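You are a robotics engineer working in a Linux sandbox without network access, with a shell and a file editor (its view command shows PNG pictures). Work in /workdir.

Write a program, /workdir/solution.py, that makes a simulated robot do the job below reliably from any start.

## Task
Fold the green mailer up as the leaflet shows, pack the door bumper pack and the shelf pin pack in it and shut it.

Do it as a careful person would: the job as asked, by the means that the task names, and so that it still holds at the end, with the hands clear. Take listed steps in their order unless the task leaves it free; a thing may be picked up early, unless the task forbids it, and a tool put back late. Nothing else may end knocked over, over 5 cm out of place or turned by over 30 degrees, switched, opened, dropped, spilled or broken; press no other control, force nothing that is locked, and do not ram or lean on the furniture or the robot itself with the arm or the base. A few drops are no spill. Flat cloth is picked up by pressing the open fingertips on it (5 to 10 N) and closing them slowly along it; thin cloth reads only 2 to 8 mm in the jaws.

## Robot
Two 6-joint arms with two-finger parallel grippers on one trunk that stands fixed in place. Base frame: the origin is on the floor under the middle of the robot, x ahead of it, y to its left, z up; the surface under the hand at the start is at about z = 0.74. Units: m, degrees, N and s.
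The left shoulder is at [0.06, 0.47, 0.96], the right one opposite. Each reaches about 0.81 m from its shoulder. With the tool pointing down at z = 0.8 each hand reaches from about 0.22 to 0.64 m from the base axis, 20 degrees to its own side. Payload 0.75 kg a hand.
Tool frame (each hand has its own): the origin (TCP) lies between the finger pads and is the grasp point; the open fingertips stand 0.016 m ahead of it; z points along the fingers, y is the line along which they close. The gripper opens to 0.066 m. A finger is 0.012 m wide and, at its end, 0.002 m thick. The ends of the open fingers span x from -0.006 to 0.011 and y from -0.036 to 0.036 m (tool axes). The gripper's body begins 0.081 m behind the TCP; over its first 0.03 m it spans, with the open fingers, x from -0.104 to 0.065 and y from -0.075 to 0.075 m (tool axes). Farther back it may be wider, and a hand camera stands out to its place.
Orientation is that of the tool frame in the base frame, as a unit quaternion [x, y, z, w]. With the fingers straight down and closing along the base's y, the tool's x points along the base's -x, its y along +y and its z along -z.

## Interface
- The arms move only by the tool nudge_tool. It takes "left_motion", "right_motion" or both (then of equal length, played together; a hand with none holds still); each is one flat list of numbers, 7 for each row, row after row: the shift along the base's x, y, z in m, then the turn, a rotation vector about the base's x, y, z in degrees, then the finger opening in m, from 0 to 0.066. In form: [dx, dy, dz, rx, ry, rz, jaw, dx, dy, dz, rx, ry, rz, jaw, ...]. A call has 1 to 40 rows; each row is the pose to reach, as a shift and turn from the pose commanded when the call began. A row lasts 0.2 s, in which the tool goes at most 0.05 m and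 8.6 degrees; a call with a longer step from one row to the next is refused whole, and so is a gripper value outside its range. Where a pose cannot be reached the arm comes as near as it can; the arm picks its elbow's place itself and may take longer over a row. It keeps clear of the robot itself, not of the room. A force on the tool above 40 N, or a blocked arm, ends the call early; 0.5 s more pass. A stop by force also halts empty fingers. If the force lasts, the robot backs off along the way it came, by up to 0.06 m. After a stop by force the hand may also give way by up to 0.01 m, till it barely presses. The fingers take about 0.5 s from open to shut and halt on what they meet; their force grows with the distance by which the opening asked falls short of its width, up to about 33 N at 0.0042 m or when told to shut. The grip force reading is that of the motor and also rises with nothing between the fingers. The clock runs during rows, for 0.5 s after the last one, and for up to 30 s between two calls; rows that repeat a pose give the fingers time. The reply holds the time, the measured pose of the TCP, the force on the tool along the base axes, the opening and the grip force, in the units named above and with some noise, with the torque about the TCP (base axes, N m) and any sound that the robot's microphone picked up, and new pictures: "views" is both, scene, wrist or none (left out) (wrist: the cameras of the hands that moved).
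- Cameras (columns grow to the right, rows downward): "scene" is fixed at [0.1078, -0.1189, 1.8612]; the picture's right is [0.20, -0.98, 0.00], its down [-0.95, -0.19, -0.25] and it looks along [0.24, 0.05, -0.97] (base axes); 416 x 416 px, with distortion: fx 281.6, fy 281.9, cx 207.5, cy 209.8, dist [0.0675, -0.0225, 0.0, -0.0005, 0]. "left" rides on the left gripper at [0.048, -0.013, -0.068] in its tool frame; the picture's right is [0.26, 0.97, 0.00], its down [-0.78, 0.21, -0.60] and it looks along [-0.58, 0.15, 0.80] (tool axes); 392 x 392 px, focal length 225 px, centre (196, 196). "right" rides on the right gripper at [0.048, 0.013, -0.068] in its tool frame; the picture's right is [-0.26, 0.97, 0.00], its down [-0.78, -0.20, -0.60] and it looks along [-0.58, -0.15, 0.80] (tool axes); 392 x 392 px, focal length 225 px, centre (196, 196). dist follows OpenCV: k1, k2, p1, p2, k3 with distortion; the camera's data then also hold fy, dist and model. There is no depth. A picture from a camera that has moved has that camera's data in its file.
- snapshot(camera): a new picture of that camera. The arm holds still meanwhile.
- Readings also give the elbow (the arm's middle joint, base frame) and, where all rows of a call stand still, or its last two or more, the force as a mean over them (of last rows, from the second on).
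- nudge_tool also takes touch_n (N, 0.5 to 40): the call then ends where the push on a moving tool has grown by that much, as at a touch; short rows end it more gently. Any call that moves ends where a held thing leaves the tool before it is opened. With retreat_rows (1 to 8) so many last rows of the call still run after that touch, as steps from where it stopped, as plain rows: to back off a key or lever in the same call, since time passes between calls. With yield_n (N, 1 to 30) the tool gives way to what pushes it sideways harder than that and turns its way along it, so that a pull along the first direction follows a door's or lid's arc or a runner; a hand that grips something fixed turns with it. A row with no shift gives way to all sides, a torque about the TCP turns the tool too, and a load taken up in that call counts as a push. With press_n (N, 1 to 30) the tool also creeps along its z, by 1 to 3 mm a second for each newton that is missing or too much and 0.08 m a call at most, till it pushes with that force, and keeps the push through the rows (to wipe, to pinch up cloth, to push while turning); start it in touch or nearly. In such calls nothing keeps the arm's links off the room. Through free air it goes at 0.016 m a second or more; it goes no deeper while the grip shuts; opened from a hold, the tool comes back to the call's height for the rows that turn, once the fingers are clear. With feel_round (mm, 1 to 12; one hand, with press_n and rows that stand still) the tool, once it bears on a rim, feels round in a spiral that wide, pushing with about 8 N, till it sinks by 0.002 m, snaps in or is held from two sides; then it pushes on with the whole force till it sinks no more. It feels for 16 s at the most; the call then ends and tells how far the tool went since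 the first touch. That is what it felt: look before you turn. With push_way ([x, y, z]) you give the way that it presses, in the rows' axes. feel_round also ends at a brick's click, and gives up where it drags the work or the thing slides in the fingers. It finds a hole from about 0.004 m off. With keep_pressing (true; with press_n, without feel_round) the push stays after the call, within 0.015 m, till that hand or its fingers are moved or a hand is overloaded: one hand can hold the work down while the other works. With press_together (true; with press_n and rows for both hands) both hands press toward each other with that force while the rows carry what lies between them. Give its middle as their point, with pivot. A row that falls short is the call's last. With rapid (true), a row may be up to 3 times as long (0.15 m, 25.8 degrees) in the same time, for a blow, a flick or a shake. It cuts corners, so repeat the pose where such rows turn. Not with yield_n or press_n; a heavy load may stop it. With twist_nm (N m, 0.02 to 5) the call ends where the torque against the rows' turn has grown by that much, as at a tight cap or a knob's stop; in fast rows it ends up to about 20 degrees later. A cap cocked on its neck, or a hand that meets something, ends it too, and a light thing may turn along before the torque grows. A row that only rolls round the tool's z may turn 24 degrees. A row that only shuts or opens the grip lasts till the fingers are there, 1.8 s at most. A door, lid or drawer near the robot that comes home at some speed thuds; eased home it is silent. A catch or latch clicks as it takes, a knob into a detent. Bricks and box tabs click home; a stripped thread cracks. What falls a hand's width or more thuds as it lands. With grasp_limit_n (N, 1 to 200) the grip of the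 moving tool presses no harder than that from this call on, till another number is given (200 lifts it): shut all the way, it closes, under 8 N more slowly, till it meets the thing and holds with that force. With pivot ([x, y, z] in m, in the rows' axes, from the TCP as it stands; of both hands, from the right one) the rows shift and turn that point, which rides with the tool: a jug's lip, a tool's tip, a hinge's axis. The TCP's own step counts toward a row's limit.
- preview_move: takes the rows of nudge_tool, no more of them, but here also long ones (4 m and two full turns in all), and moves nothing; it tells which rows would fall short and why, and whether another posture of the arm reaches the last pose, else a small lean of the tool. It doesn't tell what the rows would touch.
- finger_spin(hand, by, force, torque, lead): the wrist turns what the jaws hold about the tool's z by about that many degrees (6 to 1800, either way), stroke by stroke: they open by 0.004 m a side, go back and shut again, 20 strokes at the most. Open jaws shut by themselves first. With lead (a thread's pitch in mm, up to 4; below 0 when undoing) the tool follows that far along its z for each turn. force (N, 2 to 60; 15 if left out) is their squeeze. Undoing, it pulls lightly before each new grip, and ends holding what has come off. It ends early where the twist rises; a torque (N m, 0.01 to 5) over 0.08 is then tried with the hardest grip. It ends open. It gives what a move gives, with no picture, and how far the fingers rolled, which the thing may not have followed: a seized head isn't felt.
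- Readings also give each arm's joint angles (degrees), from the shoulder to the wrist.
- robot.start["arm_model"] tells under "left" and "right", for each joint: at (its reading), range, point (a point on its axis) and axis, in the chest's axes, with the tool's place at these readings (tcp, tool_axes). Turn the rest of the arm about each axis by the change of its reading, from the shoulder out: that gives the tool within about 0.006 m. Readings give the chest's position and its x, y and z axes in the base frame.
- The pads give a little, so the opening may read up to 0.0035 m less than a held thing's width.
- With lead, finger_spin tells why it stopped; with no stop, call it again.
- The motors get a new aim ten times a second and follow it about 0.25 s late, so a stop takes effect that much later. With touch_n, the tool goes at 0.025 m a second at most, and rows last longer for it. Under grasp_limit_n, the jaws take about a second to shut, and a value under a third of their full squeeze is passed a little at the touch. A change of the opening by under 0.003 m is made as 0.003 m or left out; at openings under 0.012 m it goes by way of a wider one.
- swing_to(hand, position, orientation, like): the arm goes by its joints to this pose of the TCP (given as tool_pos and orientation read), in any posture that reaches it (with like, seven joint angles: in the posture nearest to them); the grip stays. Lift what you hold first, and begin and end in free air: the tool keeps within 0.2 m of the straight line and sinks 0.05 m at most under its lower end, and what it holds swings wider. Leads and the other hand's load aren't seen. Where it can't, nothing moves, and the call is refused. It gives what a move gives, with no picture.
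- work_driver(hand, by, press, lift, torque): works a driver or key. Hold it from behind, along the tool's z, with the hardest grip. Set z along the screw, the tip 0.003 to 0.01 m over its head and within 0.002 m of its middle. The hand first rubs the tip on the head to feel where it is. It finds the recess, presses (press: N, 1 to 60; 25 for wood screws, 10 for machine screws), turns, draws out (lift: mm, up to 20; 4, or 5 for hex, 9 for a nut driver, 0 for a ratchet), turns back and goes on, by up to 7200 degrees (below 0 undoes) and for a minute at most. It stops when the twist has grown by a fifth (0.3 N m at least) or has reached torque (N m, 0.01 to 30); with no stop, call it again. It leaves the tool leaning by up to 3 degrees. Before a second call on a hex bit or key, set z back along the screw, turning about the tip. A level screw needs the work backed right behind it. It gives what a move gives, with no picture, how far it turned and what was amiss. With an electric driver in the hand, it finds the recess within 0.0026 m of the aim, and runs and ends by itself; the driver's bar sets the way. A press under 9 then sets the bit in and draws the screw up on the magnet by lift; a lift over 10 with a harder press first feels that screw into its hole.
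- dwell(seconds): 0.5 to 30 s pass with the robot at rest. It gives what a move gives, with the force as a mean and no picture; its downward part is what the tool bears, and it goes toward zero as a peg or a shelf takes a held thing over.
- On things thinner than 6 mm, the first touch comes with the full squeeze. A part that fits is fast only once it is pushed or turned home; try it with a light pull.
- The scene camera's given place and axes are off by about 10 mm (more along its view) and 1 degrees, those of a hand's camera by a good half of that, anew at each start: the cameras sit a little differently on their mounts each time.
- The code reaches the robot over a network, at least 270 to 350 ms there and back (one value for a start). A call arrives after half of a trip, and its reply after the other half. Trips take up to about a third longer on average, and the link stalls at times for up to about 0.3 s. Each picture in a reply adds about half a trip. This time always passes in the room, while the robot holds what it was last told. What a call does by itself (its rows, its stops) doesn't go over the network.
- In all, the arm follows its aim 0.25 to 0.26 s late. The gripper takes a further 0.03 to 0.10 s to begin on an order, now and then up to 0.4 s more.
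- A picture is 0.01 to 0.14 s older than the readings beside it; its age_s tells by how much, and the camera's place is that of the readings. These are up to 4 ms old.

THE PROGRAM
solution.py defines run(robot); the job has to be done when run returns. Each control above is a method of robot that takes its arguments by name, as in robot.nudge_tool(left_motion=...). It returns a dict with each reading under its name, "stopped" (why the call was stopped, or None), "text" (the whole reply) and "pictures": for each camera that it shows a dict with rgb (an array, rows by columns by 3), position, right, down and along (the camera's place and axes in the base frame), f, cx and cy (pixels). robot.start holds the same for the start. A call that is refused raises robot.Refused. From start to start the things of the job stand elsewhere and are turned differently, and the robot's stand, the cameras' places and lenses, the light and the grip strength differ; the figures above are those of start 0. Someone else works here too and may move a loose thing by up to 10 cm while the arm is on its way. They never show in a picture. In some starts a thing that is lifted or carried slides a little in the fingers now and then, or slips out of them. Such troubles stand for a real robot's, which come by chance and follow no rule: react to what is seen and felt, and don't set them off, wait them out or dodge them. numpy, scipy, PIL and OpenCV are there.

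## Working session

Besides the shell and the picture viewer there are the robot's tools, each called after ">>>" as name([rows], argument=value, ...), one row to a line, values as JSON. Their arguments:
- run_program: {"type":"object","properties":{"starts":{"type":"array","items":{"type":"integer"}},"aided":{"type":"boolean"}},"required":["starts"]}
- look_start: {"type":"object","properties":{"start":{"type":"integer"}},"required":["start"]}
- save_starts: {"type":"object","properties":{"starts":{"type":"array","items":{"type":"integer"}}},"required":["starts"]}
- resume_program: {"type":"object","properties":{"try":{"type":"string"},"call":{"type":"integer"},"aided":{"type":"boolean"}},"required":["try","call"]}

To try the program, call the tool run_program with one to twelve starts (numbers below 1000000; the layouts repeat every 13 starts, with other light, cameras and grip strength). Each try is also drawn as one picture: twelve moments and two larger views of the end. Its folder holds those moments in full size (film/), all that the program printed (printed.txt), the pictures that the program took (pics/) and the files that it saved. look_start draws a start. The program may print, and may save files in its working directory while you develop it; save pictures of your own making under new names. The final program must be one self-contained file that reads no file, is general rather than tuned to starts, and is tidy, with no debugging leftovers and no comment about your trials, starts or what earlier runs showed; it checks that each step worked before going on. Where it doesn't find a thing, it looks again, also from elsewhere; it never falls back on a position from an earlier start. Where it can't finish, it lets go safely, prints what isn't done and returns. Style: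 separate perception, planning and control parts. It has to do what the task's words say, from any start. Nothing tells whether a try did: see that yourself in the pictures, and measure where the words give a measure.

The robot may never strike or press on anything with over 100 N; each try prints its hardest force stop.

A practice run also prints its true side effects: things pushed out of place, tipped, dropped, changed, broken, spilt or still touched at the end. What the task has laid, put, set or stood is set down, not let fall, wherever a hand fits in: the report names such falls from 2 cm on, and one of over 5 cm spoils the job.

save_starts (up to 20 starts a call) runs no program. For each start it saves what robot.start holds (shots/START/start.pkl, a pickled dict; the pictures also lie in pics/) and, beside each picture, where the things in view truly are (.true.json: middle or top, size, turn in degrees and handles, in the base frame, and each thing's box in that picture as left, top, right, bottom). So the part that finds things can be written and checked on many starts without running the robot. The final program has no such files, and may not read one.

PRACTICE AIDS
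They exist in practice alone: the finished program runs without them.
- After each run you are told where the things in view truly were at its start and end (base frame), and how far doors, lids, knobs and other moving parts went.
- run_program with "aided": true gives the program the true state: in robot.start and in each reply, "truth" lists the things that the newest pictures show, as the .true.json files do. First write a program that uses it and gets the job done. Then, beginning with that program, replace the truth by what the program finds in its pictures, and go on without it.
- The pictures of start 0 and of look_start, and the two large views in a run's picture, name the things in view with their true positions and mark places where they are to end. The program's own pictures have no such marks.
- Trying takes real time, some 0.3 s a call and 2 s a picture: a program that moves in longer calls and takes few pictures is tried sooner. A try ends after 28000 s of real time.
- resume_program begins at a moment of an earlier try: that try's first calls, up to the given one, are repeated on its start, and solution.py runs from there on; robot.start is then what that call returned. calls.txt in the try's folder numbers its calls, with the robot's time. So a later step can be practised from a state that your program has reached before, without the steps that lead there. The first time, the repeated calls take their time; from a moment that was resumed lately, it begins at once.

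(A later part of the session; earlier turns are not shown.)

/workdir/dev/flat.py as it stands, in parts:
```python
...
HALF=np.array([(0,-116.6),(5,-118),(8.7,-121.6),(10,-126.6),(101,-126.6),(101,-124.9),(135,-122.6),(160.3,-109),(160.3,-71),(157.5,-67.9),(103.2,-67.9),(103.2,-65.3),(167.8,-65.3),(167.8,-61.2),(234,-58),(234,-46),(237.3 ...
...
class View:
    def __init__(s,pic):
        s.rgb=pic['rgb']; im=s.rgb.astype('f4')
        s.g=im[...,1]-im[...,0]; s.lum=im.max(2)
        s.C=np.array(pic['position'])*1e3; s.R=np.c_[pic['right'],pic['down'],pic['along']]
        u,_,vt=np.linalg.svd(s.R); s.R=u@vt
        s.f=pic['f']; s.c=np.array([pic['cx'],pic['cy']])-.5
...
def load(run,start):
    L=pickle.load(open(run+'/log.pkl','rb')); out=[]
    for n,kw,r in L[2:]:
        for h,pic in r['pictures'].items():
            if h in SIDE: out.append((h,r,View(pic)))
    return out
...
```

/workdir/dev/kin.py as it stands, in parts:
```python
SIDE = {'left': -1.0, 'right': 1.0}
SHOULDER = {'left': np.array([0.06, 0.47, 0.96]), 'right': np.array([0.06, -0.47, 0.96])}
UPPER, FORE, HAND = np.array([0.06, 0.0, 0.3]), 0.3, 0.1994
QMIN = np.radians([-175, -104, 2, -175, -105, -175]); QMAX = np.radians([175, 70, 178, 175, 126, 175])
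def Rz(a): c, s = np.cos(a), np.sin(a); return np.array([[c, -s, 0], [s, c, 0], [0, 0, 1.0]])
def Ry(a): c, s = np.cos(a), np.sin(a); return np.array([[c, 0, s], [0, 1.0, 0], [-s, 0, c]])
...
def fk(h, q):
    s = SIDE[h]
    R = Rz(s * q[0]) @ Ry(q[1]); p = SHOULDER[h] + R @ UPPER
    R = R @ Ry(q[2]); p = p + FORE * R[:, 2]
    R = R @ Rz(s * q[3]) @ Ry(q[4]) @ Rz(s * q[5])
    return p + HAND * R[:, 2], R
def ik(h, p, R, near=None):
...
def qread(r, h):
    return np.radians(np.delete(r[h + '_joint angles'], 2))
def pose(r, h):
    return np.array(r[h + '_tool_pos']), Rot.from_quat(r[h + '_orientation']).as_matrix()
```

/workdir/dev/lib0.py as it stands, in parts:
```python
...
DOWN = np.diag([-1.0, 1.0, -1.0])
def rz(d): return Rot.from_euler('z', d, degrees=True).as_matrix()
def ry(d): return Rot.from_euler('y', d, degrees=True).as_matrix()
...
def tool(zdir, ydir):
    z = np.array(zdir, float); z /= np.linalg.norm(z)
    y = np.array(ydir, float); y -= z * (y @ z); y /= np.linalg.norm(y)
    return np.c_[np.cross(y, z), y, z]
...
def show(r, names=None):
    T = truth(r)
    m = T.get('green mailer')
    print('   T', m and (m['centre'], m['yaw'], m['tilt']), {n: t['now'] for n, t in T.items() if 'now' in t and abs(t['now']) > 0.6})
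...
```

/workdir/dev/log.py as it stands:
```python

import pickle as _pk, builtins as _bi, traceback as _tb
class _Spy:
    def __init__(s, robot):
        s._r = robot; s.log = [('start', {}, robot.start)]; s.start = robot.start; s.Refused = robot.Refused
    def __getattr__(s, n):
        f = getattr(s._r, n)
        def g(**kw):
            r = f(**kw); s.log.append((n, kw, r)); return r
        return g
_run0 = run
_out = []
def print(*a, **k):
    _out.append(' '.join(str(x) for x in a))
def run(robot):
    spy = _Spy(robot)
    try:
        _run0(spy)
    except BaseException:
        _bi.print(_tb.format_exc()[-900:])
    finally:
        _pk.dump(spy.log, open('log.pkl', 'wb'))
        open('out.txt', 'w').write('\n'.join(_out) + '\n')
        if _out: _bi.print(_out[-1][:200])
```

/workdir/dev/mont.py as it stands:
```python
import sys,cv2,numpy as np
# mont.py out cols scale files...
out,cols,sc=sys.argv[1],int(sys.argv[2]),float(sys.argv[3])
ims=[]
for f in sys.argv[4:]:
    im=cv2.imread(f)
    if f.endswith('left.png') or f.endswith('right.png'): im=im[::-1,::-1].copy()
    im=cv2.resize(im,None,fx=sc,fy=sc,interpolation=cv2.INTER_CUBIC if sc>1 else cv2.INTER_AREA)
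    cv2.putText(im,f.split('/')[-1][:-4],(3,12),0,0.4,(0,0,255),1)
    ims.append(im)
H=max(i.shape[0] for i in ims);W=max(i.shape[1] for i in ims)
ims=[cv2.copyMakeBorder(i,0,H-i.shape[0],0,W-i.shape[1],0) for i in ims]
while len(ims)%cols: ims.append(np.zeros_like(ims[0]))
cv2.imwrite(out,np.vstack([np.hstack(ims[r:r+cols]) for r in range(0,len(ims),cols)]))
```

```bash
cd /workdir
cat > dev/ctl0.py <<'EOF'

SLACK = np.radians([0.17, 0.8, 0.5, 0.25, 0.25, 0.2])
SAG = np.radians([0.0, 0.12, 0.15, 0.55, 0.8, 0.0])
GIVE = np.radians([0.3, 0.15, 0.18, 0.8, 0.8, 1.0])
def jac(h, q, tip):
    s = SIDE[h]; R = Rz(s * q[0]); ax = [np.array([0, 0, s]), R[:, 1], R[:, 1]]
    o = SHOULDER[h]; R = R @ Ry(q[1]); e = o + R @ UPPER; R = R @ Ry(q[2]); w = e + FORE * R[:, 2]
    ax.append(s * R[:, 2]); R = R @ Rz(s * q[3]); ax.append(R[:, 1]); R = R @ Ry(q[4]); ax.append(s * R[:, 2])
    ax = np.array(ax); pts = np.array([o, o, e, w, w, w])
    return np.cross(ax, tip - pts), ax, (o, e, w, R[:, 2])
def moments(h, q):
    _, ax, (o, e, w, z) = jac(h, q, np.zeros(3))
    pts = np.array([o, o, e, w, w, w]); m = np.zeros(6)
    for mass, c, n in ((0.8, o + 0.75 * (e - o), 2), (0.9, e + 0.6 * (w - e), 3), (0.8, w + 0.09 * z, 5)):
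        m[:n] -= 9.81 * mass * np.cross(ax, c - pts)[:n, 2]
    return m
class Arm:
    def __init__(s, h, r):
        s.h = h; s.off = np.zeros(6); s.base = np.zeros(3); s.jaw = 0.066; s.F = np.zeros(3)
        s.read(r)
        s.cp = fk(h, s.qr - SAG * moments(h, s.qr))[0]; s.cR = DOWN.copy()
        s.q = s.qr.copy(); s.e = np.zeros(6)
    def read(s, r):
        s.rp, s.rR = pose(r, s.h); q = qread(r, s.h); q2 = ik(s.h, s.rp, s.rR, q)
        s.qr = q2 if q2 is not None and np.abs(q2 - q).max() < 0.02 else q
        s.force = np.array(r[s.h + '_wrist_force']); s.open = r[s.h + '_opening']
    def true(s, q):
        p, R = fk(s.h, q + s.off); return p + s.base, R
    def now(s): return s.true(s.qr)
    def aim(s): return s.true(s.q)
    def solve(s, p, R, near):
        q = ik(s.h, p - s.base, R, near)
        if q is None or (q - s.off < QMIN).any() or (q - s.off > QMAX).any(): raise ValueError('unreachable %s %s %s' % (s.h, p, q))
        return q - s.off
class Ctl:
    def __init__(s, robot):
        s.r = robot; s.last = robot.start; s.a = {h: Arm(h, robot.start) for h in SIDE}
    def plan(s, h, way, step, ang):
        a = s.a[h]; p0, R0 = a.aim(); j0 = a.jaw; F0 = a.F; q = a.q; e = a.e; out = []
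        for w in way:
            w = list(w) + [None] * 4
            p1 = p0 if w[0] is None else np.array(w[0], float); R1 = R0 if w[1] is None else w[1]
            j1 = j0 if w[2] is None else w[2]; F1 = F0 if w[3] is None else np.array(w[3], float)
            rv = Rot.from_matrix(R1 @ R0.T).as_rotvec()
            n = max(1, int(np.ceil(max(np.linalg.norm(p1 - p0) / step, np.degrees(np.linalg.norm(rv)) / ang, np.linalg.norm(F1 - F0) / 4) - 1e-6)))
            for i in range(1, n + 1):
                p = p0 + (p1 - p0) * i / n; R = Rot.from_rotvec(rv * i / n).as_matrix() @ R0; F = F0 + (F1 - F0) * i / n
                q1 = a.solve(p, R, q); load = GIVE * (jac(h, q1, p + 0.016 * R[:, 2])[0] @ F)
                e = np.clip(e + 6 * (q1 - q), -SLACK, SLACK); q = q1
                out.append((q, e, F, j1) + fk(h, q + e + load - SAG * moments(h, q)))
            p0, R0, j0, F0 = p1, R1, j1, F1
        return out
    def move(s, left=None, right=None, step=0.03, ang=6.0, **kw):
        plan = {h: s.plan(h, w, step, ang) for h, w in (('left', left), ('right', right)) if w}
        n = max(len(v) for v in plan.values())
        for h in plan: plan[h] += [plan[h][-1]] * (n - len(plan[h]))
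        for i in range(0, n, 40):
            args = {h + '_motion': [float(x) for row in plan[h][i:i + 40] for x in np.r_[row[4] - s.a[h].cp, Rot.from_matrix(row[5] @ s.a[h].cR.T).as_rotvec(degrees=True), row[3]]] for h in plan}
            k = dict(kw)
            if i + 40 < n: k.pop('views', None)
            r = s.last = s.r.nudge_tool(**args, **k)
            for h in plan:
                a = s.a[h]; a.q, a.e, a.F, a.jaw, a.cp, a.cR = plan[h][i:i + 40][-1]
            for a in s.a.values(): a.read(r)
            notes = [l for l in r['text'].split('\n') if ': [' not in l and not l.startswith(('time', 'left_', 'right_'))]
            if notes: print('NOTE', notes)
            if r['stopped']:
                for a in s.a.values(): a.cp, a.cR = a.rp, a.rR; a.q = a.qr; a.F = np.zeros(3)
                break
        return s.last
    def snap(s, c): return s.r.snapshot(camera=c)
    def rd(s, h, M=np.eye(3)):
        a = s.a[h]; p, R = a.now(); p1, R1 = a.aim()
        print('%6.1f' % s.last['time'], h, 'err', np.round(1e3 * M.T @ (p + .016 * R[:, 2] - p1 - .016 * R1[:, 2]), 1), 'dq', np.round(np.degrees(a.qr - a.q), 2), 'F', np.round(M.T @ a.force, 1), 'op', a.open)
def cal4(b):
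    b.a['left'].off = np.radians([-0.2, 0, .4, .6, -2.6, -2.0]); b.a['left'].base = np.array([-6.1, .7, .6]) / 1e3
    b.a['right'].off = np.radians([.7, 0, .2, -2.5, .5, 2.2]); b.a['right'].base = np.array([2.1, 1.9, -1.2]) / 1e3
EOF
cat > dev/e6.py <<'EOF'
def run(robot):
    b = Ctl(robot); cal4(b)
    M = rz(-94.4); c = np.array([0.33375, 0.03793, 0.74])
    W = lambda u, v, w: c + M @ np.array([u, v, w]) / 1000
    U, V, Z = M.T
    # pictures of the right gripper
    b.move(left=[([0.33, 0.22, 0.95], rz(-75) @ ry(-45) @ DOWN)], right=[([0.36, -0.02, 0.90], DOWN)], views='wrist')
    for a in (-45, -90, -135, 45, 90):
        b.move(right=[(None, rz(a) @ DOWN)]); b.snap('left'); b.rd('right')
    b.move(right=[(None, rz(0) @ DOWN, 0.0)]); b.snap('left')
    b.move(right=[(None, rz(90) @ DOWN, 0.0)]); b.snap('left')
    # stiffness: press on the table
    b.move(left=[([0.33, 0.25, 0.95], rz(-20) @ DOWN)], right=[([0.30, -0.26, 0.85], rz(45) @ DOWN, 0.0)])
    for z in (0.77, 0.76, 0.758, 0.757, 0.756, 0.755, 0.754):
        b.move(right=[([0.30, -0.26, z], None)], step=0.01); b.rd('right')
    for F in ((0,0,-5),(0,0,-10),(0,0,-15),(0,0,-20),(5,0,-20),(10,0,-20),(0,0,-20),(-10,0,-20),(0,0,-20),(0,10,-20),(0,0,-20),(0,-10,-20),(0,0,-20),(0,0,-10),(0,0,0)):
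        b.move(right=[([0.30, -0.26, 0.756], None, None, F)] * 4); print(F); b.rd('right')
    b.move(right=[([0.30, -0.26, 0.85], None)])
    # front wall
    RL = tool(-Z + 0.45 * U, -V)
    b.move(left=[(W(-70, 20, 80), RL, 0.0), (W(-70, 20, 30), RL, 0.0)])
    tipL = W(-70, 20, 3 + 2.5) - RL[:, 2] * 0.016
    b.move(left=[(tipL, RL), (tipL, RL, None, (0, 0, -15))], step=0.006); b.rd('left', M)
    def at(phi, rad, lean):
        d = -V * np.cos(phi) + Z * np.sin(phi); n = V * np.sin(phi) + Z * np.cos(phi)
        R = tool(-Z * np.cos(lean) - V * np.sin(lean), V)
        return W(60, -64, 1.5) + d * rad / 1e3 - n * 0.0012 - R @ [0, -0.033, 0.016], R, d
    p, R, d = at(0, 70, -0.12)
    b.move(right=[(p + 0.08 * Z, R, 0.066), (p + 0.015 * Z, R)]); b.move(right=[(p, R)], step=0.004, views='wrist'); b.rd('right', M); show(b.last)
    p, R, d = at(0, 62.6, -0.12)
    b.move(right=[(p, R)], step=0.002); b.rd('right', M)
    b.move(right=[(p, R, None, -6 * d)] * 2, step=0.002); b.rd('right', M)
    for a0 in (0, 10, 20):
        way = []
        for a in np.radians(np.linspace(a0, a0 + 10, 5)[1:]):
            p, R, d = at(a, 62.6, -0.12); way.append((p, R, None, -6 * d))
        b.move(right=way, views='wrist'); b.rd('right', M); show(b.last)
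    p, R, d = at(np.radians(30), 75, -0.12)
    b.move(right=[(p, R, None, (0, 0, 0))], step=0.004, views='both'); b.rd('right', M); show(b.last)
EOF
cat dev/lib0.py dev/kin.py dev/ctl0.py dev/e6.py dev/log.py > solution.py
```

```text
(no output)
```

>>> run_program(starts=[4], aided=true)

```text
start 4: the program ran to its end; ended at 10 s after 5 calls; force stops 0; side effects: none; picture: runs/009_start4/film.png
truly, at the start (base frame, m): green mailer middle [0.334, 0.038, 0.741], turned -94.0 degrees; door bumper pack middle [0.454, -0.21, 0.749], turned 110.0 degrees; green mailer inside top [0.338, 0.038, 0.743], turned -94.0 degrees; shelf pin pack middle [0.48, 0.357, 0.749], turned -172.0 degrees; green mailer right outer wall middle [0.323, -0.097, 0.741], turned to 0.0 degrees (shut 90.0, open 0.0); green mailer right wall top middle [0.321, -0.131, 0.741], turned to 0.0 degrees (shut 90.0, open 0.0); green mailer right back ear middle [0.418, -0.098, 0.741], turned to 0.0 degrees (shut 90.0, open 0.0); green mailer right inner wall middle [0.318, -0.166, 0.741], turned to 0.0 degrees (shut 90.0, open 0.0); green mailer right front ear middle [0.23, -0.083, 0.741], turned to -0.0 degrees (shut 90.0, open 0.0); green mailer back wall middle [0.429, 0.031, 0.741], turned to -0.0 degrees (shut 90.0, open 0.0); green mailer front wall middle [0.239, 0.045, 0.741], turned to 0.0 degrees (shut 90.0, open 0.0); green mailer left wall top middle [0.347, 0.207, 0.741], turned to 0.0 degrees (shut 90.0, open 0.0); green mailer right lid wing middle [0.515, -0.092, 0.741], turned to 0.0 degrees (shut 90.0, open 0.0); green mailer left inner wall middle [0.349, 0.241, 0.741], turned to 0.0 degrees (shut 90.0, open 0.0); green mailer left outer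 wall middle [0.344, 0.173, 0.741], turned to 0.0 degrees (shut 90.0, open 0.0); green mailer lid middle [0.523, 0.023, 0.741], turned to -0.0 degrees (shut 90.0, open 0.0)
truly, at the end (base frame, m): green mailer middle [0.334, 0.038, 0.741], turned -94.0 degrees; door bumper pack middle [0.454, -0.21, 0.749], turned 110.0 degrees; green mailer inside top [0.338, 0.038, 0.743], turned -94.0 degrees; shelf pin pack middle [0.48, 0.357, 0.749], turned -172.0 degrees; green mailer back wall middle [0.429, 0.031, 0.741], turned to -0.0 degrees (shut 90.0, open 0.0); green mailer right outer wall middle [0.323, -0.097, 0.741], turned to 0.0 degrees (shut 90.0, open 0.0); green mailer right back ear middle [0.418, -0.098, 0.741], turned to 0.0 degrees (shut 90.0, open 0.0); green mailer right wall top middle [0.321, -0.131, 0.741], turned to 0.0 degrees (shut 90.0, open 0.0); green mailer left wall top middle [0.347, 0.207, 0.741], turned to 0.0 degrees (shut 90.0, open 0.0); green mailer left inner wall middle [0.349, 0.241, 0.741], turned to 0.0 degrees (shut 90.0, open 0.0); green mailer front wall middle [0.239, 0.045, 0.741], turned to 0.0 degrees (shut 90.0, open 0.0); green mailer left outer wall middle [0.344, 0.173, 0.741], turned to 0.0 degrees (shut 90.0, open 0.0); green mailer right front ear middle [0.23, -0.083, 0.741], turned to -0.0 degrees (shut 90.0, open 0.0); green mailer right inner wall middle [0.318, -0.166, 0.741], turned to 0.0 degrees (shut 90.0, open 0.0); green mailer left front ear middle [0.25, 0.173, 0.741], turned to -0.0 degrees (shut 90.0, open 0.0); green mailer lid middle [0.523, 0.023, 0.741], turned to -0.0 degrees (shut 90.0, open 0.0)
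truly, parts that move: green mailer right outer wall turns from 90 (shut) to 0 (open) degrees: 0 at the start, 0 to 0 on the way, 0 at the end; green mailer right wall top turns from 90 (shut) to 0 (open) degrees: 0 at the start, 0 to 0 on the way, 0 at the end; green mailer right back ear turns from 90 (shut) to 0 (open) degrees: 0 at the start, 0 to 0 on the way, 0 at the end; green mailer right inner wall turns from 90 (shut) to 0 (open) degrees: 0 at the start, 0 to 0 on the way, 0 at the end; green mailer right front ear turns from 90 (shut) to 0 (open) degrees: -0 at the start, -0 to -0 on the way, -0 at the end; green mailer back wall turns from 90 (shut) to 0 (open) degrees: -0 at the start, -0 to -0 on the way, -0 at the end; green mailer front wall turns from 90 (shut) to 0 (open) degrees: 0 at the start, 0 to 0 on the way, 0 at the end; green mailer left wall top turns from 90 (shut) to 0 (open) degrees: 0 at the start, 0 to 0 on the way, 0 at the end
~^^^^^
  File "solution.py", line 188, in run
    b.move(right=[(None, rz(a) @ DOWN)]); b.snap('left'); b.rd('right')
    ~~~~~~^^^^^^^^^^^^^^^^^^^^^^^^^^^^^^
  File "solution.py", line 156, in move
    plan = {h: s.plan(h, w, step, ang) for h, w in (('left', left), ('right', right)) if w}
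               ~~~~~~^^^^^^^^^^^^^^^^^
  File "solution.py", line 150, in plan
    q1 = a.solve(p, R, q); load = GIVE * (jac(h, q1, p + 0.016 * R[:, 2])[0] @ F)
  File "solution.py", line 135, in solve
    if q is None or (q - s.off < QMIN).any() or (q - s.off > QMAX).any(): raise ValueError('unreachable %s %s %s' % (s.h, p, q))
                                                                          ^^^^^^^^^^^^^^^^^^^^^^^^^^^^^^^^^^^^^^^^^^^^^^^^^^^^^^
ValueError: unreachable right [ 0.36 -0.02  0.9 ] [ 9.84082316e-01  7.13831330e-01  1.01385317e+00  5.68705283e-17
  1.41390816e+00 -3.13925804e+00]

   9.1 right err [ 0.2  2.5 -1.4] dq [ 0.17  0.22 -0.11 -0.1  -0.52 -0.02] F [-0.5 -1.2 -0.3] op 0.066
```

```bash
cd /workdir; R=$(ls -d runs/* | tail -1); cut -c1-250 $R/out.txt | tr -s ' '
```

```text
 6.2 right err [ 0.2 3.1 -1. ] dq [ 0.12 -0.07 0.33 0.11 -1.09 -0.25] F [-1. -1.2 0.3] op 0.066
 9.1 right err [ 0.2 2.5 -1.4] dq [ 0.17 0.22 -0.11 -0.1 -0.52 -0.02] F [-0.5 -1.2 -0.3] op 0.066
```

```bash
cd /workdir; sed -i 's/(-45, -90, -135, 45, 90)/(-45, -90, 45, 90, 135)/' dev/e6.py; cat > dev/dry.py <<'EOF'
# dry run: an ideal robot that only checks the rows
import sys,pickle,numpy as np
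from scipy.spatial.transform import Rotation as Rot
g={}; exec(open('solution.py').read(),g)
class Fake:
    class Refused(Exception): pass
    def __init__(s,n):
        s.start=pickle.load(open(f'shots/{n}/start.pkl','rb')); s.r=dict(s.start); s.p={};s.R={}; s.n=0
        for h in ('left','right'):
            q=g['qread'](s.start,h); s.p[h]=g['fk'](h,q-g['SAG']*g['moments'](h,q))[0]; s.R[h]=g['DOWN']
    def nudge_tool(s,**kw):
        s.r=dict(s.r); s.n+=1
        for h in ('left','right'):
            if h+'_motion' in kw:
                m=np.array(kw[h+'_motion']).reshape(-1,7); mm=np.r_[np.zeros((1,7)),m]
                assert np.linalg.norm(np.diff(mm[:,:3],axis=0),axis=1).max()<=.05
                rr=Rot.from_rotvec(mm[:,3:6],degrees=True); a=np.degrees((rr[1:]*rr[:-1].inv()).magnitude()).max(); assert a<=8.6,a
                s.p[h]=s.p[h]+m[-1,:3]; s.R[h]=rr[-1].as_matrix()@s.R[h]
                q=g['ik'](h,s.p[h],s.R[h],g['qread'](s.r,h)); q=q+g['SAG']*g['moments'](h,q); p,R=g['fk'](h,q)
                s.r[h+'_tool_pos']=list(p); s.r[h+'_orientation']=list(Rot.from_matrix(R).as_quat()); s.r[h+'_joint angles']=list(np.insert(np.degrees(q),2,0)); s.r[h+'_opening']=m[-1,6]
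        s.r['time']+=.2*len(m)+.9; s.r['text']=''
        return s.r
    def snapshot(s,camera): return s.r
    def dwell(s,seconds): return s.r
f=Fake(int(sys.argv[1])); g['_run0'](f); print('dry ok',f.n,'calls',round(f.r['time']),'s')
EOF
cat > dev/mk.sh <<'EOF'
cd /workdir; cat dev/lib0.py dev/kin.py dev/ctl0.py $1 dev/log.py > solution.py; python3 dev/dry.py ${2:-4} 2>&1 | tail -8
EOF
cat > dev/out.sh <<'EOF'
cd /workdir; R=$(ls -d runs/* | tail -1); echo $R; cut -c1-${1:-200} $R/out.txt | tr -s ' '
EOF
sh dev/mk.sh dev/e6.py
```

```text
dry ok 42 calls 98 s
```

>>> run_program(starts=[4], aided=true)

```text
start 4: the program ran to its end; ended at 100 s after 49 calls; force stops 0; side effects: spares is still touched; picture: runs/010_start4/film.png
truly, at the start (base frame, m): green mailer middle [0.334, 0.038, 0.741], turned -94.0 degrees; door bumper pack middle [0.454, -0.21, 0.749], turned 110.0 degrees; green mailer inside top [0.338, 0.038, 0.743], turned -94.0 degrees; shelf pin pack middle [0.48, 0.357, 0.749], turned -172.0 degrees; green mailer right outer wall middle [0.323, -0.097, 0.741], turned to 0.0 degrees (shut 90.0, open 0.0); green mailer right wall top middle [0.321, -0.131, 0.741], turned to 0.0 degrees (shut 90.0, open 0.0); green mailer right back ear middle [0.418, -0.098, 0.741], turned to 0.0 degrees (shut 90.0, open 0.0); green mailer right inner wall middle [0.318, -0.166, 0.741], turned to 0.0 degrees (shut 90.0, open 0.0); green mailer right front ear middle [0.23, -0.083, 0.741], turned to -0.0 degrees (shut 90.0, open 0.0); green mailer back wall middle [0.429, 0.031, 0.741], turned to -0.0 degrees (shut 90.0, open 0.0); green mailer front wall middle [0.239, 0.045, 0.741], turned to 0.0 degrees (shut 90.0, open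 0.0); green mailer left wall top middle [0.347, 0.207, 0.741], turned to 0.0 degrees (shut 90.0, open 0.0); green mailer right lid wing middle [0.515, -0.092, 0.741], turned to 0.0 degrees (shut 90.0, open 0.0); green mailer left inner wall middle [0.349, 0.241, 0.741], turned to 0.0 degrees (shut 90.0, open 0.0); green mailer left outer wall middle [0.344, 0.173, 0.741], turned to 0.0 degrees (shut 90.0, open 0.0); green mailer lid middle [0.523, 0.023, 0.741], turned to -0.0 degrees (shut 90.0, open 0.0)
truly, at the end (base frame, m): green mailer middle [0.334, 0.038, 0.741], turned -94.0 degrees; door bumper pack middle [0.454, -0.21, 0.749], turned 110.0 degrees; green mailer inside top [0.338, 0.037, 0.743], turned -94.0 degrees; shelf pin pack middle [0.48, 0.357, 0.749], turned -172.0 degrees; green mailer left outer wall middle [0.344, 0.172, 0.742], turned to 0.0 degrees (shut 90.0, open 0.0); green mailer left back ear middle [0.438, 0.159, 0.742], turned to 0.0 degrees (shut 90.0, open 0.0); green mailer left wall top middle [0.347, 0.207, 0.742], turned to -0.0 degrees (shut 90.0, open 0.0); green mailer back wall middle [0.429, 0.03, 0.741], turned to -0.0 degrees (shut 90.0, open 0.0); green mailer left front ear middle [0.25, 0.173, 0.742], turned to 0.0 degrees (shut 90.0, open 0.0); green mailer front wall middle [0.239, 0.045, 0.742], turned to 0.0 degrees (shut 90.0, open 0.0); green mailer left inner wall middle [0.349, 0.241, 0.742], turned to -0.0 degrees (shut 90.0, open 0.0); green mailer right front ear middle [0.23, -0.083, 0.742], turned to -0.0 degrees (shut 90.0, open 0.0); green mailer right outer wall middle [0.323, -0.097, 0.741], turned to -0.0 degrees (shut 90.0, open 0.0); green mailer left lid wing middle [0.533, 0.138, 0.742], turned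 to 0.0 degrees (shut 90.0, open 0.0); green mailer lid middle [0.523, 0.023, 0.741], turned to 0.0 degrees (shut 90.0, open 0.0); green mailer right wall top middle [0.321, -0.132, 0.741], turned to 0.0 degrees (shut 90.0, open 0.0)
truly, parts that move: green mailer right outer wall turns from 90 (shut) to 0 (open) degrees: 0 at the start, 0 to 0 on the way, -0 at the end; green mailer right wall top turns from 90 (shut) to 0 (open) degrees: 0 at the start, 0 to 0 on the way, 0 at the end; green mailer right back ear turns from 90 (shut) to 0 (open) degrees: 0 at the start, 0 to 0 on the way, 0 at the end; green mailer right inner wall turns from 90 (shut) to 0 (open) degrees: 0 at the start, 0 to 0 on the way, 0 at the end; green mailer right front ear turns from 90 (shut) to 0 (open) degrees: -0 at the start, -0 to -0 on the way, -0 at the end; green mailer back wall turns from 90 (shut) to 0 (open) degrees: -0 at the start, -0 to -0 on the way, -0 at the end; green mailer front wall turns from 90 (shut) to 0 (open) degrees: 0 at the start, 0 to 0 on the way, 0 at the end; green mailer left wall top turns from 90 (shut) to 0 (open) degrees: 0 at the start, 0 to 0 on the way, -0 at the end
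   T ([0.334, 0.038, 0.741], -94.0, 0) {}
```

```bash
sh /workdir/dev/out.sh
```

```text
runs/010_start4
 6.2 right err [0.8 4.3 0.3] dq [ 0.16 -0.04 0.02 0.05 -1.07 -0.07] F [-0.5 -0.9 1.1] op 0.066
 9.1 right err [ 0. 2.2 -1.1] dq [ 0.17 0.11 0.02 -0.1 -0.54 -0.02] F [-3.7 -6. -1. ] op 0.066
 14.9 right err [-2. 3.6 -3.4] dq [ 0.21 0.17 0.35 0.46 -1. -0.21] F [-0.9 -1.8 -0.4] op 0.066
 17.8 right err [-1.6 4.1 -1.8] dq [ 0.14 0.44 -0.45 0.62 -0.29 -0.49] F [-1.5 -2.5 -0.3] op 0.066
 20.7 right err [-1.2 3.9 -1.6] dq [ 0.11 0.48 -0.55 0.58 -0.19 -0.3 ] F [0.8 1.6 1. ] op 0.066
 37.2 right err [-0.4 -1.5 -3.8] dq [-0.63 0.58 0.21 1.28 -0.67 -1.3 ] F [0.4 0.8 1.7] op 0.0
 38.3 right err [-1.1 -1.8 -3. ] dq [-0.52 0.31 0.51 1.15 -0.89 -1.13] F [1. 0.7 1.4] op 0.0
 39.3 right err [-1.3 -2.4 -3.1] dq [-0.43 0.33 0.49 0.79 -0.73 -0.6 ] F [ 0.7 -0.3 2.4] op 0.0
 40.3 right err [-1.5 -2.5 -2.4] dq [-0.44 0.19 0.52 0.8 -0.62 -0.61] F [-1.4 -3. 12.6] op 0.0
 41.3 right err [-1.4 -2.5 -1.4] dq [-0.45 0.02 0.5 0.8 -0.43 -0.62] F [-2.2 -4.3 16.8] op 0.0
 42.4 right err [-1.4 -2.5 -0.5] dq [-0.45 -0.15 0.51 0.8 -0.26 -0.62] F [-2.4 -3.6 19.8] op 0.0
 43.4 right err [-1.4 -2.5 0.5] dq [-0.45 -0.33 0.51 0.8 -0.08 -0.62] F [-4.4 -5.1 22.8] op 0.0
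(0, 0, -5)
 45.2 right err [-1.5 -2.4 -1.3] dq [-0.5 -0.02 0.55 1.03 -0.46 -0.88] F [0.2 2. 0. ] op 0.0
(0, 0, -10)
 47.0 right err [-1.6 -2.5 -1.3] dq [-0.51 -0.03 0.58 1.03 -0.48 -1.04] F [2. 0.8 5.8] op 0.0
(0, 0, -15)
 48.8 right err [-1.7 -2.6 -1.3] dq [-0.49 -0.09 0.69 0.98 -0.65 -0.97] F [1.8 1.7 2.3] op 0.0
(0, 0, -20)
 50.7 right err [-1.7 -2.6 -1.3] dq [-0.49 -0.09 0.69 0.98 -0.65 -0.97] F [4.1 2.1 4. ] op 0.0
(5, 0, -20)
 52.5 right err [-1.6 -2.7 -1.4] dq [-0.49 -0.11 0.77 0.92 -0.82 -1.04] F [-1.6 -0.1 8.9] op 0.0
(10, 0, -20)
 54.3 right err [-1.6 -2.6 -1.4] dq [-0.48 -0.1 0.75 0.93 -0.8 -1.39] F [-6.4 -3.6 14.2] op 0.0
(0, 0, -20)
 56.4 right err [-2.2 -2.9 -1.1] dq [-0.39 -0.18 0.81 0.75 -0.65 -0.41] F [0.4 1. 3.5] op 0.0
(-10, 0, -20)
 58.4 right err [-4.3 -3.9 -1.4] dq [-0.48 -0.1 0.77 1.35 -0.04 -1.38] F [7.1 2.5 8.4] op 0.0
(0, 0, -20)
 60.4 right err [-4.9 -4.1 -1.4] dq [-0.28 -0.14 0.85 0.9 -0.02 -0.79] F [-0.4 1.4 6.7] op 0.0
(0, 10, -20)
 62.4 right err [-4.8 -3.9 -1.4] dq [-0.32 -0.18 0.93 1.07 -0.21 -0.98] F [-4.7 -8.3 17.4] op 0.0
(0, 0, -20)
 64.4 right err [-4.9 -4. -1.4] dq [-0.23 -0.22 1.01 0.79 -0.33 -0.65] F [-0.9 -0.2 13.5] op 0.0
(0, -10, -20)
 66.4 right err [-4.9 -4.4 -1.4] dq [-0.21 -0.25 1.06 0.56 -0.32 -0.79] F [3.3 6.1 6.4] op 0.0
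(0, 0, -20)
 68.4 right err [-5.2 -4.6 -1.4] dq [-0.22 -0.23 1.02 0.62 -0.2 -0.64] F [-0.8 -0.3 4.8] op 0.0
(0, 0, -10)
 70.5 right err [-4.6 -4.1 -1.2] dq [-0.3 -0.2 0.89 0.84 -0.12 -0.91] F [-2.1 -1.1 0.1] op 0.0
(0, 0, 0)
 72.5 right err [-3.7 -3.9 -0.8] dq [-0.34 -0.27 0.89 0.7 -0.27 -0.32] F [ 1.1 1.4 -2.2] op 0.0
 81.2 left err [-1.5 -0.4 -2.2] dq [-0.02 0.13 0.28 0.04 -0.41 -0.21] F [ 2.2 1.8 14.5] op 0.0
NOTE ['stops so far: 1', "stopped in row 26 (right hand): the arm was blocked (arm near the robot's body); the commanded pose is now the measured one"]
NOTE ["right hand out of reach, approached as far as the arm can: row 7 (row 7: the arm would meet the robot's body; short by 0.004 m and 0.0 degrees)", 'stops so far: 1']
 89.3 right err [-1. 2.7 61.4] dq [-0.09 -7.34 -0. 0.12 5.86 -2.2 ] F [-1.4 -0.4 1.5] op 0.066
 T ([0.334, 0.038, 0.741], -94.0, 0) {}
NOTE ['stops so far: 1']
 91.1 right err [-0.2 1.4 59.9] dq [ 0.07 -7.14 -0. 0.03 6.02 -1.9 ] F [ 4.2 -1.4 0.1] op 0.066
NOTE ['stops so far: 1']
 92.5 right err [ 0.5 9.8 61.1] dq [-0.74 -7.02 -0.45 -0.41 6.26 -2.26] F [ 3.5 -1.3 0.1] op 0.066
NOTE ['stops so far: 1']
 94.2 right err [-1.2 10.7 57.6] dq [-0.76 -6.17 -1.21 -0.54 6.09 -2.07] F [-1.3 0.3 -2. ] op 0.066
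 T ([0.334, 0.038, 0.741], -94.0, 0) {}
NOTE ['stops so far: 1']
 95.9 right err [-0.1 9.9 57.2] dq [-0.67 -6.2 -1.05 -0.66 5.86 -2.1 ] F [-0.3 0.3 -3. ] op 0.066
 T ([0.334, 0.038, 0.741], -94.0, 0) {}
NOTE ['stops so far: 1']
 97.9 right err [-0.8 9.2 57.6] dq [-0.67 -5.91 -1.66 -0.38 6.18 -2.39] F [ 0.3 -1.3 -1.7] op 0.066
 T ([0.334, 0.038, 0.741], -94.0, 0) {}
NOTE ['stops so far: 1']
 99.7 right err [-1.6 0.3 58.6] dq [ 0.28 -5.97 -1.86 -0.11 6.85 -1.35] F [-5.4 0.9 -1.5] op 0.066
 T ([0.334, 0.038, 0.741], -94.0, 0) {}
```

```bash
cd /workdir; cat > dev/servo.py <<'EOF'
exec(open('dev/lib0.py').read()); exec(open('dev/kin.py').read()); exec(open('dev/ctl0.py').read())
from scipy.optimize import least_squares
np.set_printoptions(suppress=True,linewidth=170)
def basis(h,q):
    _,ax,(o,e,w,z)=jac(h,q,np.zeros(3)); R=fk(h,q)[1]
    f=lambda vec,n: np.r_[-np.cross(ax,vec)[:n,2],np.zeros(6-n)]
    return np.array([f(e-o,2),f(w-e,3),f(z*.1,6),f(R[:,0]*.1,6),f(R[:,1]*.1,6)])
S=[]
for run,last in (('runs/008_start4',999),('runs/008_start17',999),('runs/010_start4',39.5)):
  for h in SIDE:
    L=pickle.load(open(run+'/log.pkl','rb'))
    q0=qread(L[0][2],h); p0=fk(h,q0-SAG*moments(h,q0))[0]; seq=[]; p,R=p0,DOWN
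    for n,kw,r in L[1:]:
        if h+'_motion' not in kw or r['time']>last: continue
        m=np.array(kw[h+'_motion']).reshape(-1,7)
        rows=[(p+x[:3],Rot.from_rotvec(x[3:6],degrees=True).as_matrix()@R) for x in m]; p,R=rows[-1]
        q=ik(h,*pose(r,h),qread(r,h)); J,ax,_=jac(h,q,p)
        seq.append(([ik(h,a,b,q) for a,b in rows[-4:]],q,basis(h,q),np.abs(m[:,:6]).max(),np.linalg.inv(np.c_[J,ax].T),R))
    S.append((run,h,q0,seq))
def res(x,k):
    run,h,q,seq=S[k]; o=x[18+6*(k%2):24+6*(k%2)]; out=[]
    for rows,qr,B,big,Ji,R in seq:
        mo=np.array([x[6]*B[0,1],0])
        g=np.array([0,x[6]*B[0,1]+x[7]*B[1,1]+x[8]*B[2,1],x[9]*B[1,2]+x[10]*B[2,2],x[11]*B[2,3]+x[12]*B[3,3],x[13]*B[2,4]+x[14]*B[3,4],x[15]*B[3,5]]); g=np.radians(g)
        d=np.radians(x[:6]); dq=Ji@np.r_[o[:3]/1e3,R@np.radians(o[3:])]
        for qc in rows: q=np.clip(q,qc+dq+g-d,qc+dq+g+d)
        out.append(np.degrees(q-qr)); q=qr
    return np.array(out)
s=least_squares(lambda x:np.r_[np.concatenate([res(x,k).ravel() for k in range(len(S))]),0.003*x[6:]],np.r_[.2,.8,.5,.3,.3,.2,np.zeros(24)],loss='soft_l1',f_scale=.2)
print('d',s.x[:6].round(2),'g',s.x[6:16].round(2),'\noff',s.x[18:].round(2))
for k in range(len(S)):
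    r=res(s.x,k); big=np.array([a[3] for a in S[k][3]])
    print(S[k][:2],'mean',r.mean(0).round(2),'rms big',r[big>0.01].std(0).round(2),'small',r[big<.01].std(0).round(2))
print(res(s.x,5).round(2))
EOF
python3 dev/servo.py 2>&1 | grep -v -i warn | grep -v ret; python3 dev/mont.py v/m.png 4 1.0 $(ls runs/010_start4/pics/*left.png | sed -n 2,9p)
```

```text
  arrmean = um.true_divide(arrmean, div, out=arrmean,
d [0.17 0.81 0.49 0.24 0.24 0.21] g [ 3.91  0.99  4.21  1.7   0.31  4.82 -0.09  5.31  0.19 -2.84] 
off [-0.35  0.97 -1.77  0.08 -0.11  0.12 -0.32 -1.19 -1.85 -0.3  -0.14 -0.18]
('runs/008_start4', 'left') mean [ 0.02  0.03 -0.05 -0.02 -0.02  0.06] rms big [0.25 0.27 0.36 0.18 0.25 0.27] small [0.09 0.1  0.14 0.11 0.14 0.13]
('runs/008_start4', 'right') mean [-0.05  0.01  0.05 -0.02  0.02  0.01] rms big [0.21 0.27 0.53 0.28 0.41 0.33] small [0.1  0.14 0.22 0.15 0.18 0.2 ]
('runs/008_start17', 'left') mean [-0.02 -0.04  0.02  0.02 -0.02 -0.05] rms big [0.14 0.2  0.27 0.16 0.23 0.19] small [0.05 0.11 0.19 0.11 0.2  0.14]
('runs/008_start17', 'right') mean [-0.05  0.03 -0.01  0.05  0.    0.01] rms big [0.16 0.19 0.34 0.24 0.23 0.21] small [0.06 0.11 0.16 0.1  0.12 0.13]
('runs/010_start4', 'left') mean [-0.1  -0.03 -0.25 -0.08  0.08  0.05] rms big [0.08 0.04 0.21 0.2  0.17 0.02] small [nan nan nan nan nan nan]
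('runs/010_start4', 'right') mean [-0.   -0.02  0.13 -0.03 -0.18 -0.02] rms big [0.12 0.22 0.41 0.22 0.37 0.2 ] small [nan nan nan nan nan nan]
[[-0.24 -0.24  1.04 -0.03 -0.56  0.09]
 [ 0.02  0.02 -0.05  0.06  0.11 -0.07]
 [-0.   -0.14  0.01  0.15 -0.51 -0.05]
 [-0.05 -0.06 -0.33 -0.17  0.16 -0.17]
 [ 0.05 -0.27  0.79 -0.16 -0.6   0.09]
 [ 0.03 -0.04  0.1   0.05 -0.1  -0.03]
 [ 0.   -0.   -0.25  0.19  0.2  -0.12]
 [-0.01 -0.05  0.1  -0.32 -0.25 -0.02]
 [ 0.08  0.59  0.41 -0.11 -0.92  0.29]
 [ 0.26 -0.21 -0.02 -0.48  0.03  0.23]
 [-0.11  0.09 -0.33  0.06  0.24  0.02]
 [-0.08  0.07  0.02  0.36  0.08 -0.52]]
```

View /workdir/v/m.png

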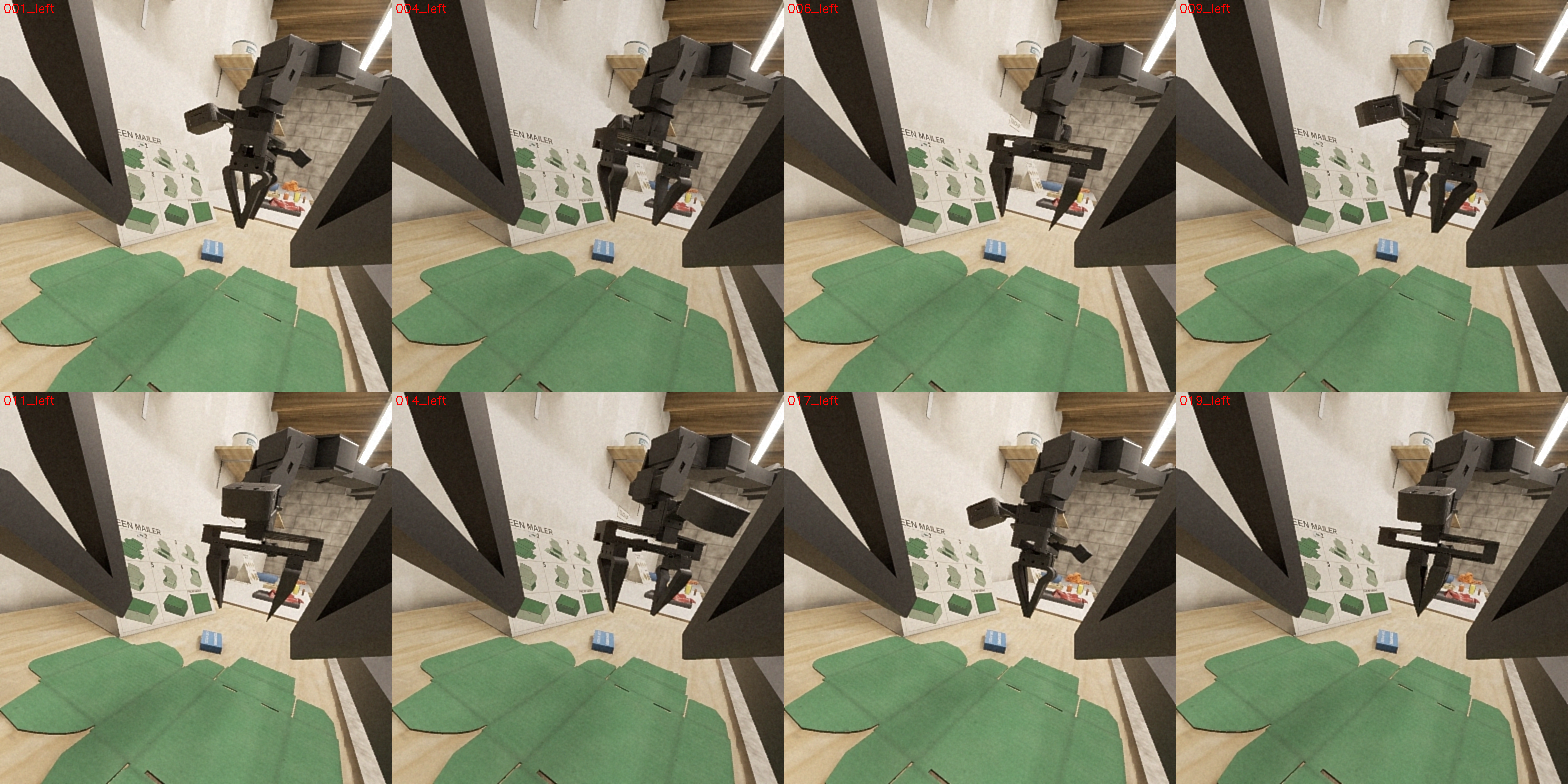

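```bash
cd /workdir; cat > /tmp/t.py <<'EOF'
exec(open('dev/lib0.py').read()); exec(open('dev/kin.py').read()); exec(open('dev/ctl0.py').read())
L=pickle.load(open('runs/010_start4/log.pkl','rb'))
class B: pass
b=B(); b.a={h:Arm(h,L[0][2]) for h in SIDE}; cal4(b); views=[]
for n,kw,r in L[1:16]:
    if n=='nudge_tool':
        for a in b.a.values(): a.read(r)
    if 'left' in r['pictures']:
        pic=r['pictures']['left']; a=b.a['left']; p,R=a.now()
        cp=a.rR.T@(np.array(pic['position'])-a.rp)+np.array([-2.9,5.1,2.7])/1e3; cR=a.rR.T@np.c_[pic['right'],pic['down'],pic['along']]
        views.append((pic['rgb'],p+R@cp,R@Rot.from_rotvec([.1,.2,.3],degrees=True).as_matrix()@cR,b.a['right'].now(),b.a['right'].open))
out=[]
for k in (0,2,4,7):
    rgb,C,Rc,(p,R),op=views[k]; d=R.T@(p-C); 
    ax=0 if abs(d[1])>abs(d[0]) else 1
    s=3; A,Zz=np.meshgrid(np.arange(-110,90,1/s),np.arange(-210,30,1/s)); P=np.zeros(A.shape+(3,)); P[...,ax]=A; P[...,2]=Zz
    X=(P@R.T/1e3+p-C)@Rc; x=(X[...,:2]/X[...,2:]*225.2+195.5).astype('f4')
    o=cv2.remap(rgb,x[...,0],x[...,1],cv2.INTER_CUBIC)[...,::-1]; o=((o/255.)**.7*255).astype('u1').copy()
    for v in range(-100,90,20): cv2.line(o,((v+110)*s,0),((v+110)*s,720),(0,0,255) if v==0 else (255,160,0),1)
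    for v in range(-200,30,20): cv2.line(o,(0,(v+210)*s),(600,(v+210)*s),(0,0,255) if v==0 else (255,160,0),1)
    cv2.putText(o,'xy'[ax]+str((d/np.linalg.norm(d)).round(2)),(5,715),0,.5,(0,0,0)); out.append(o)
cv2.imwrite('v/o.png',np.hstack([out[0],out[1],out[3]]))
EOF
python3 /tmp/t.py
```

```text
(no output)
```

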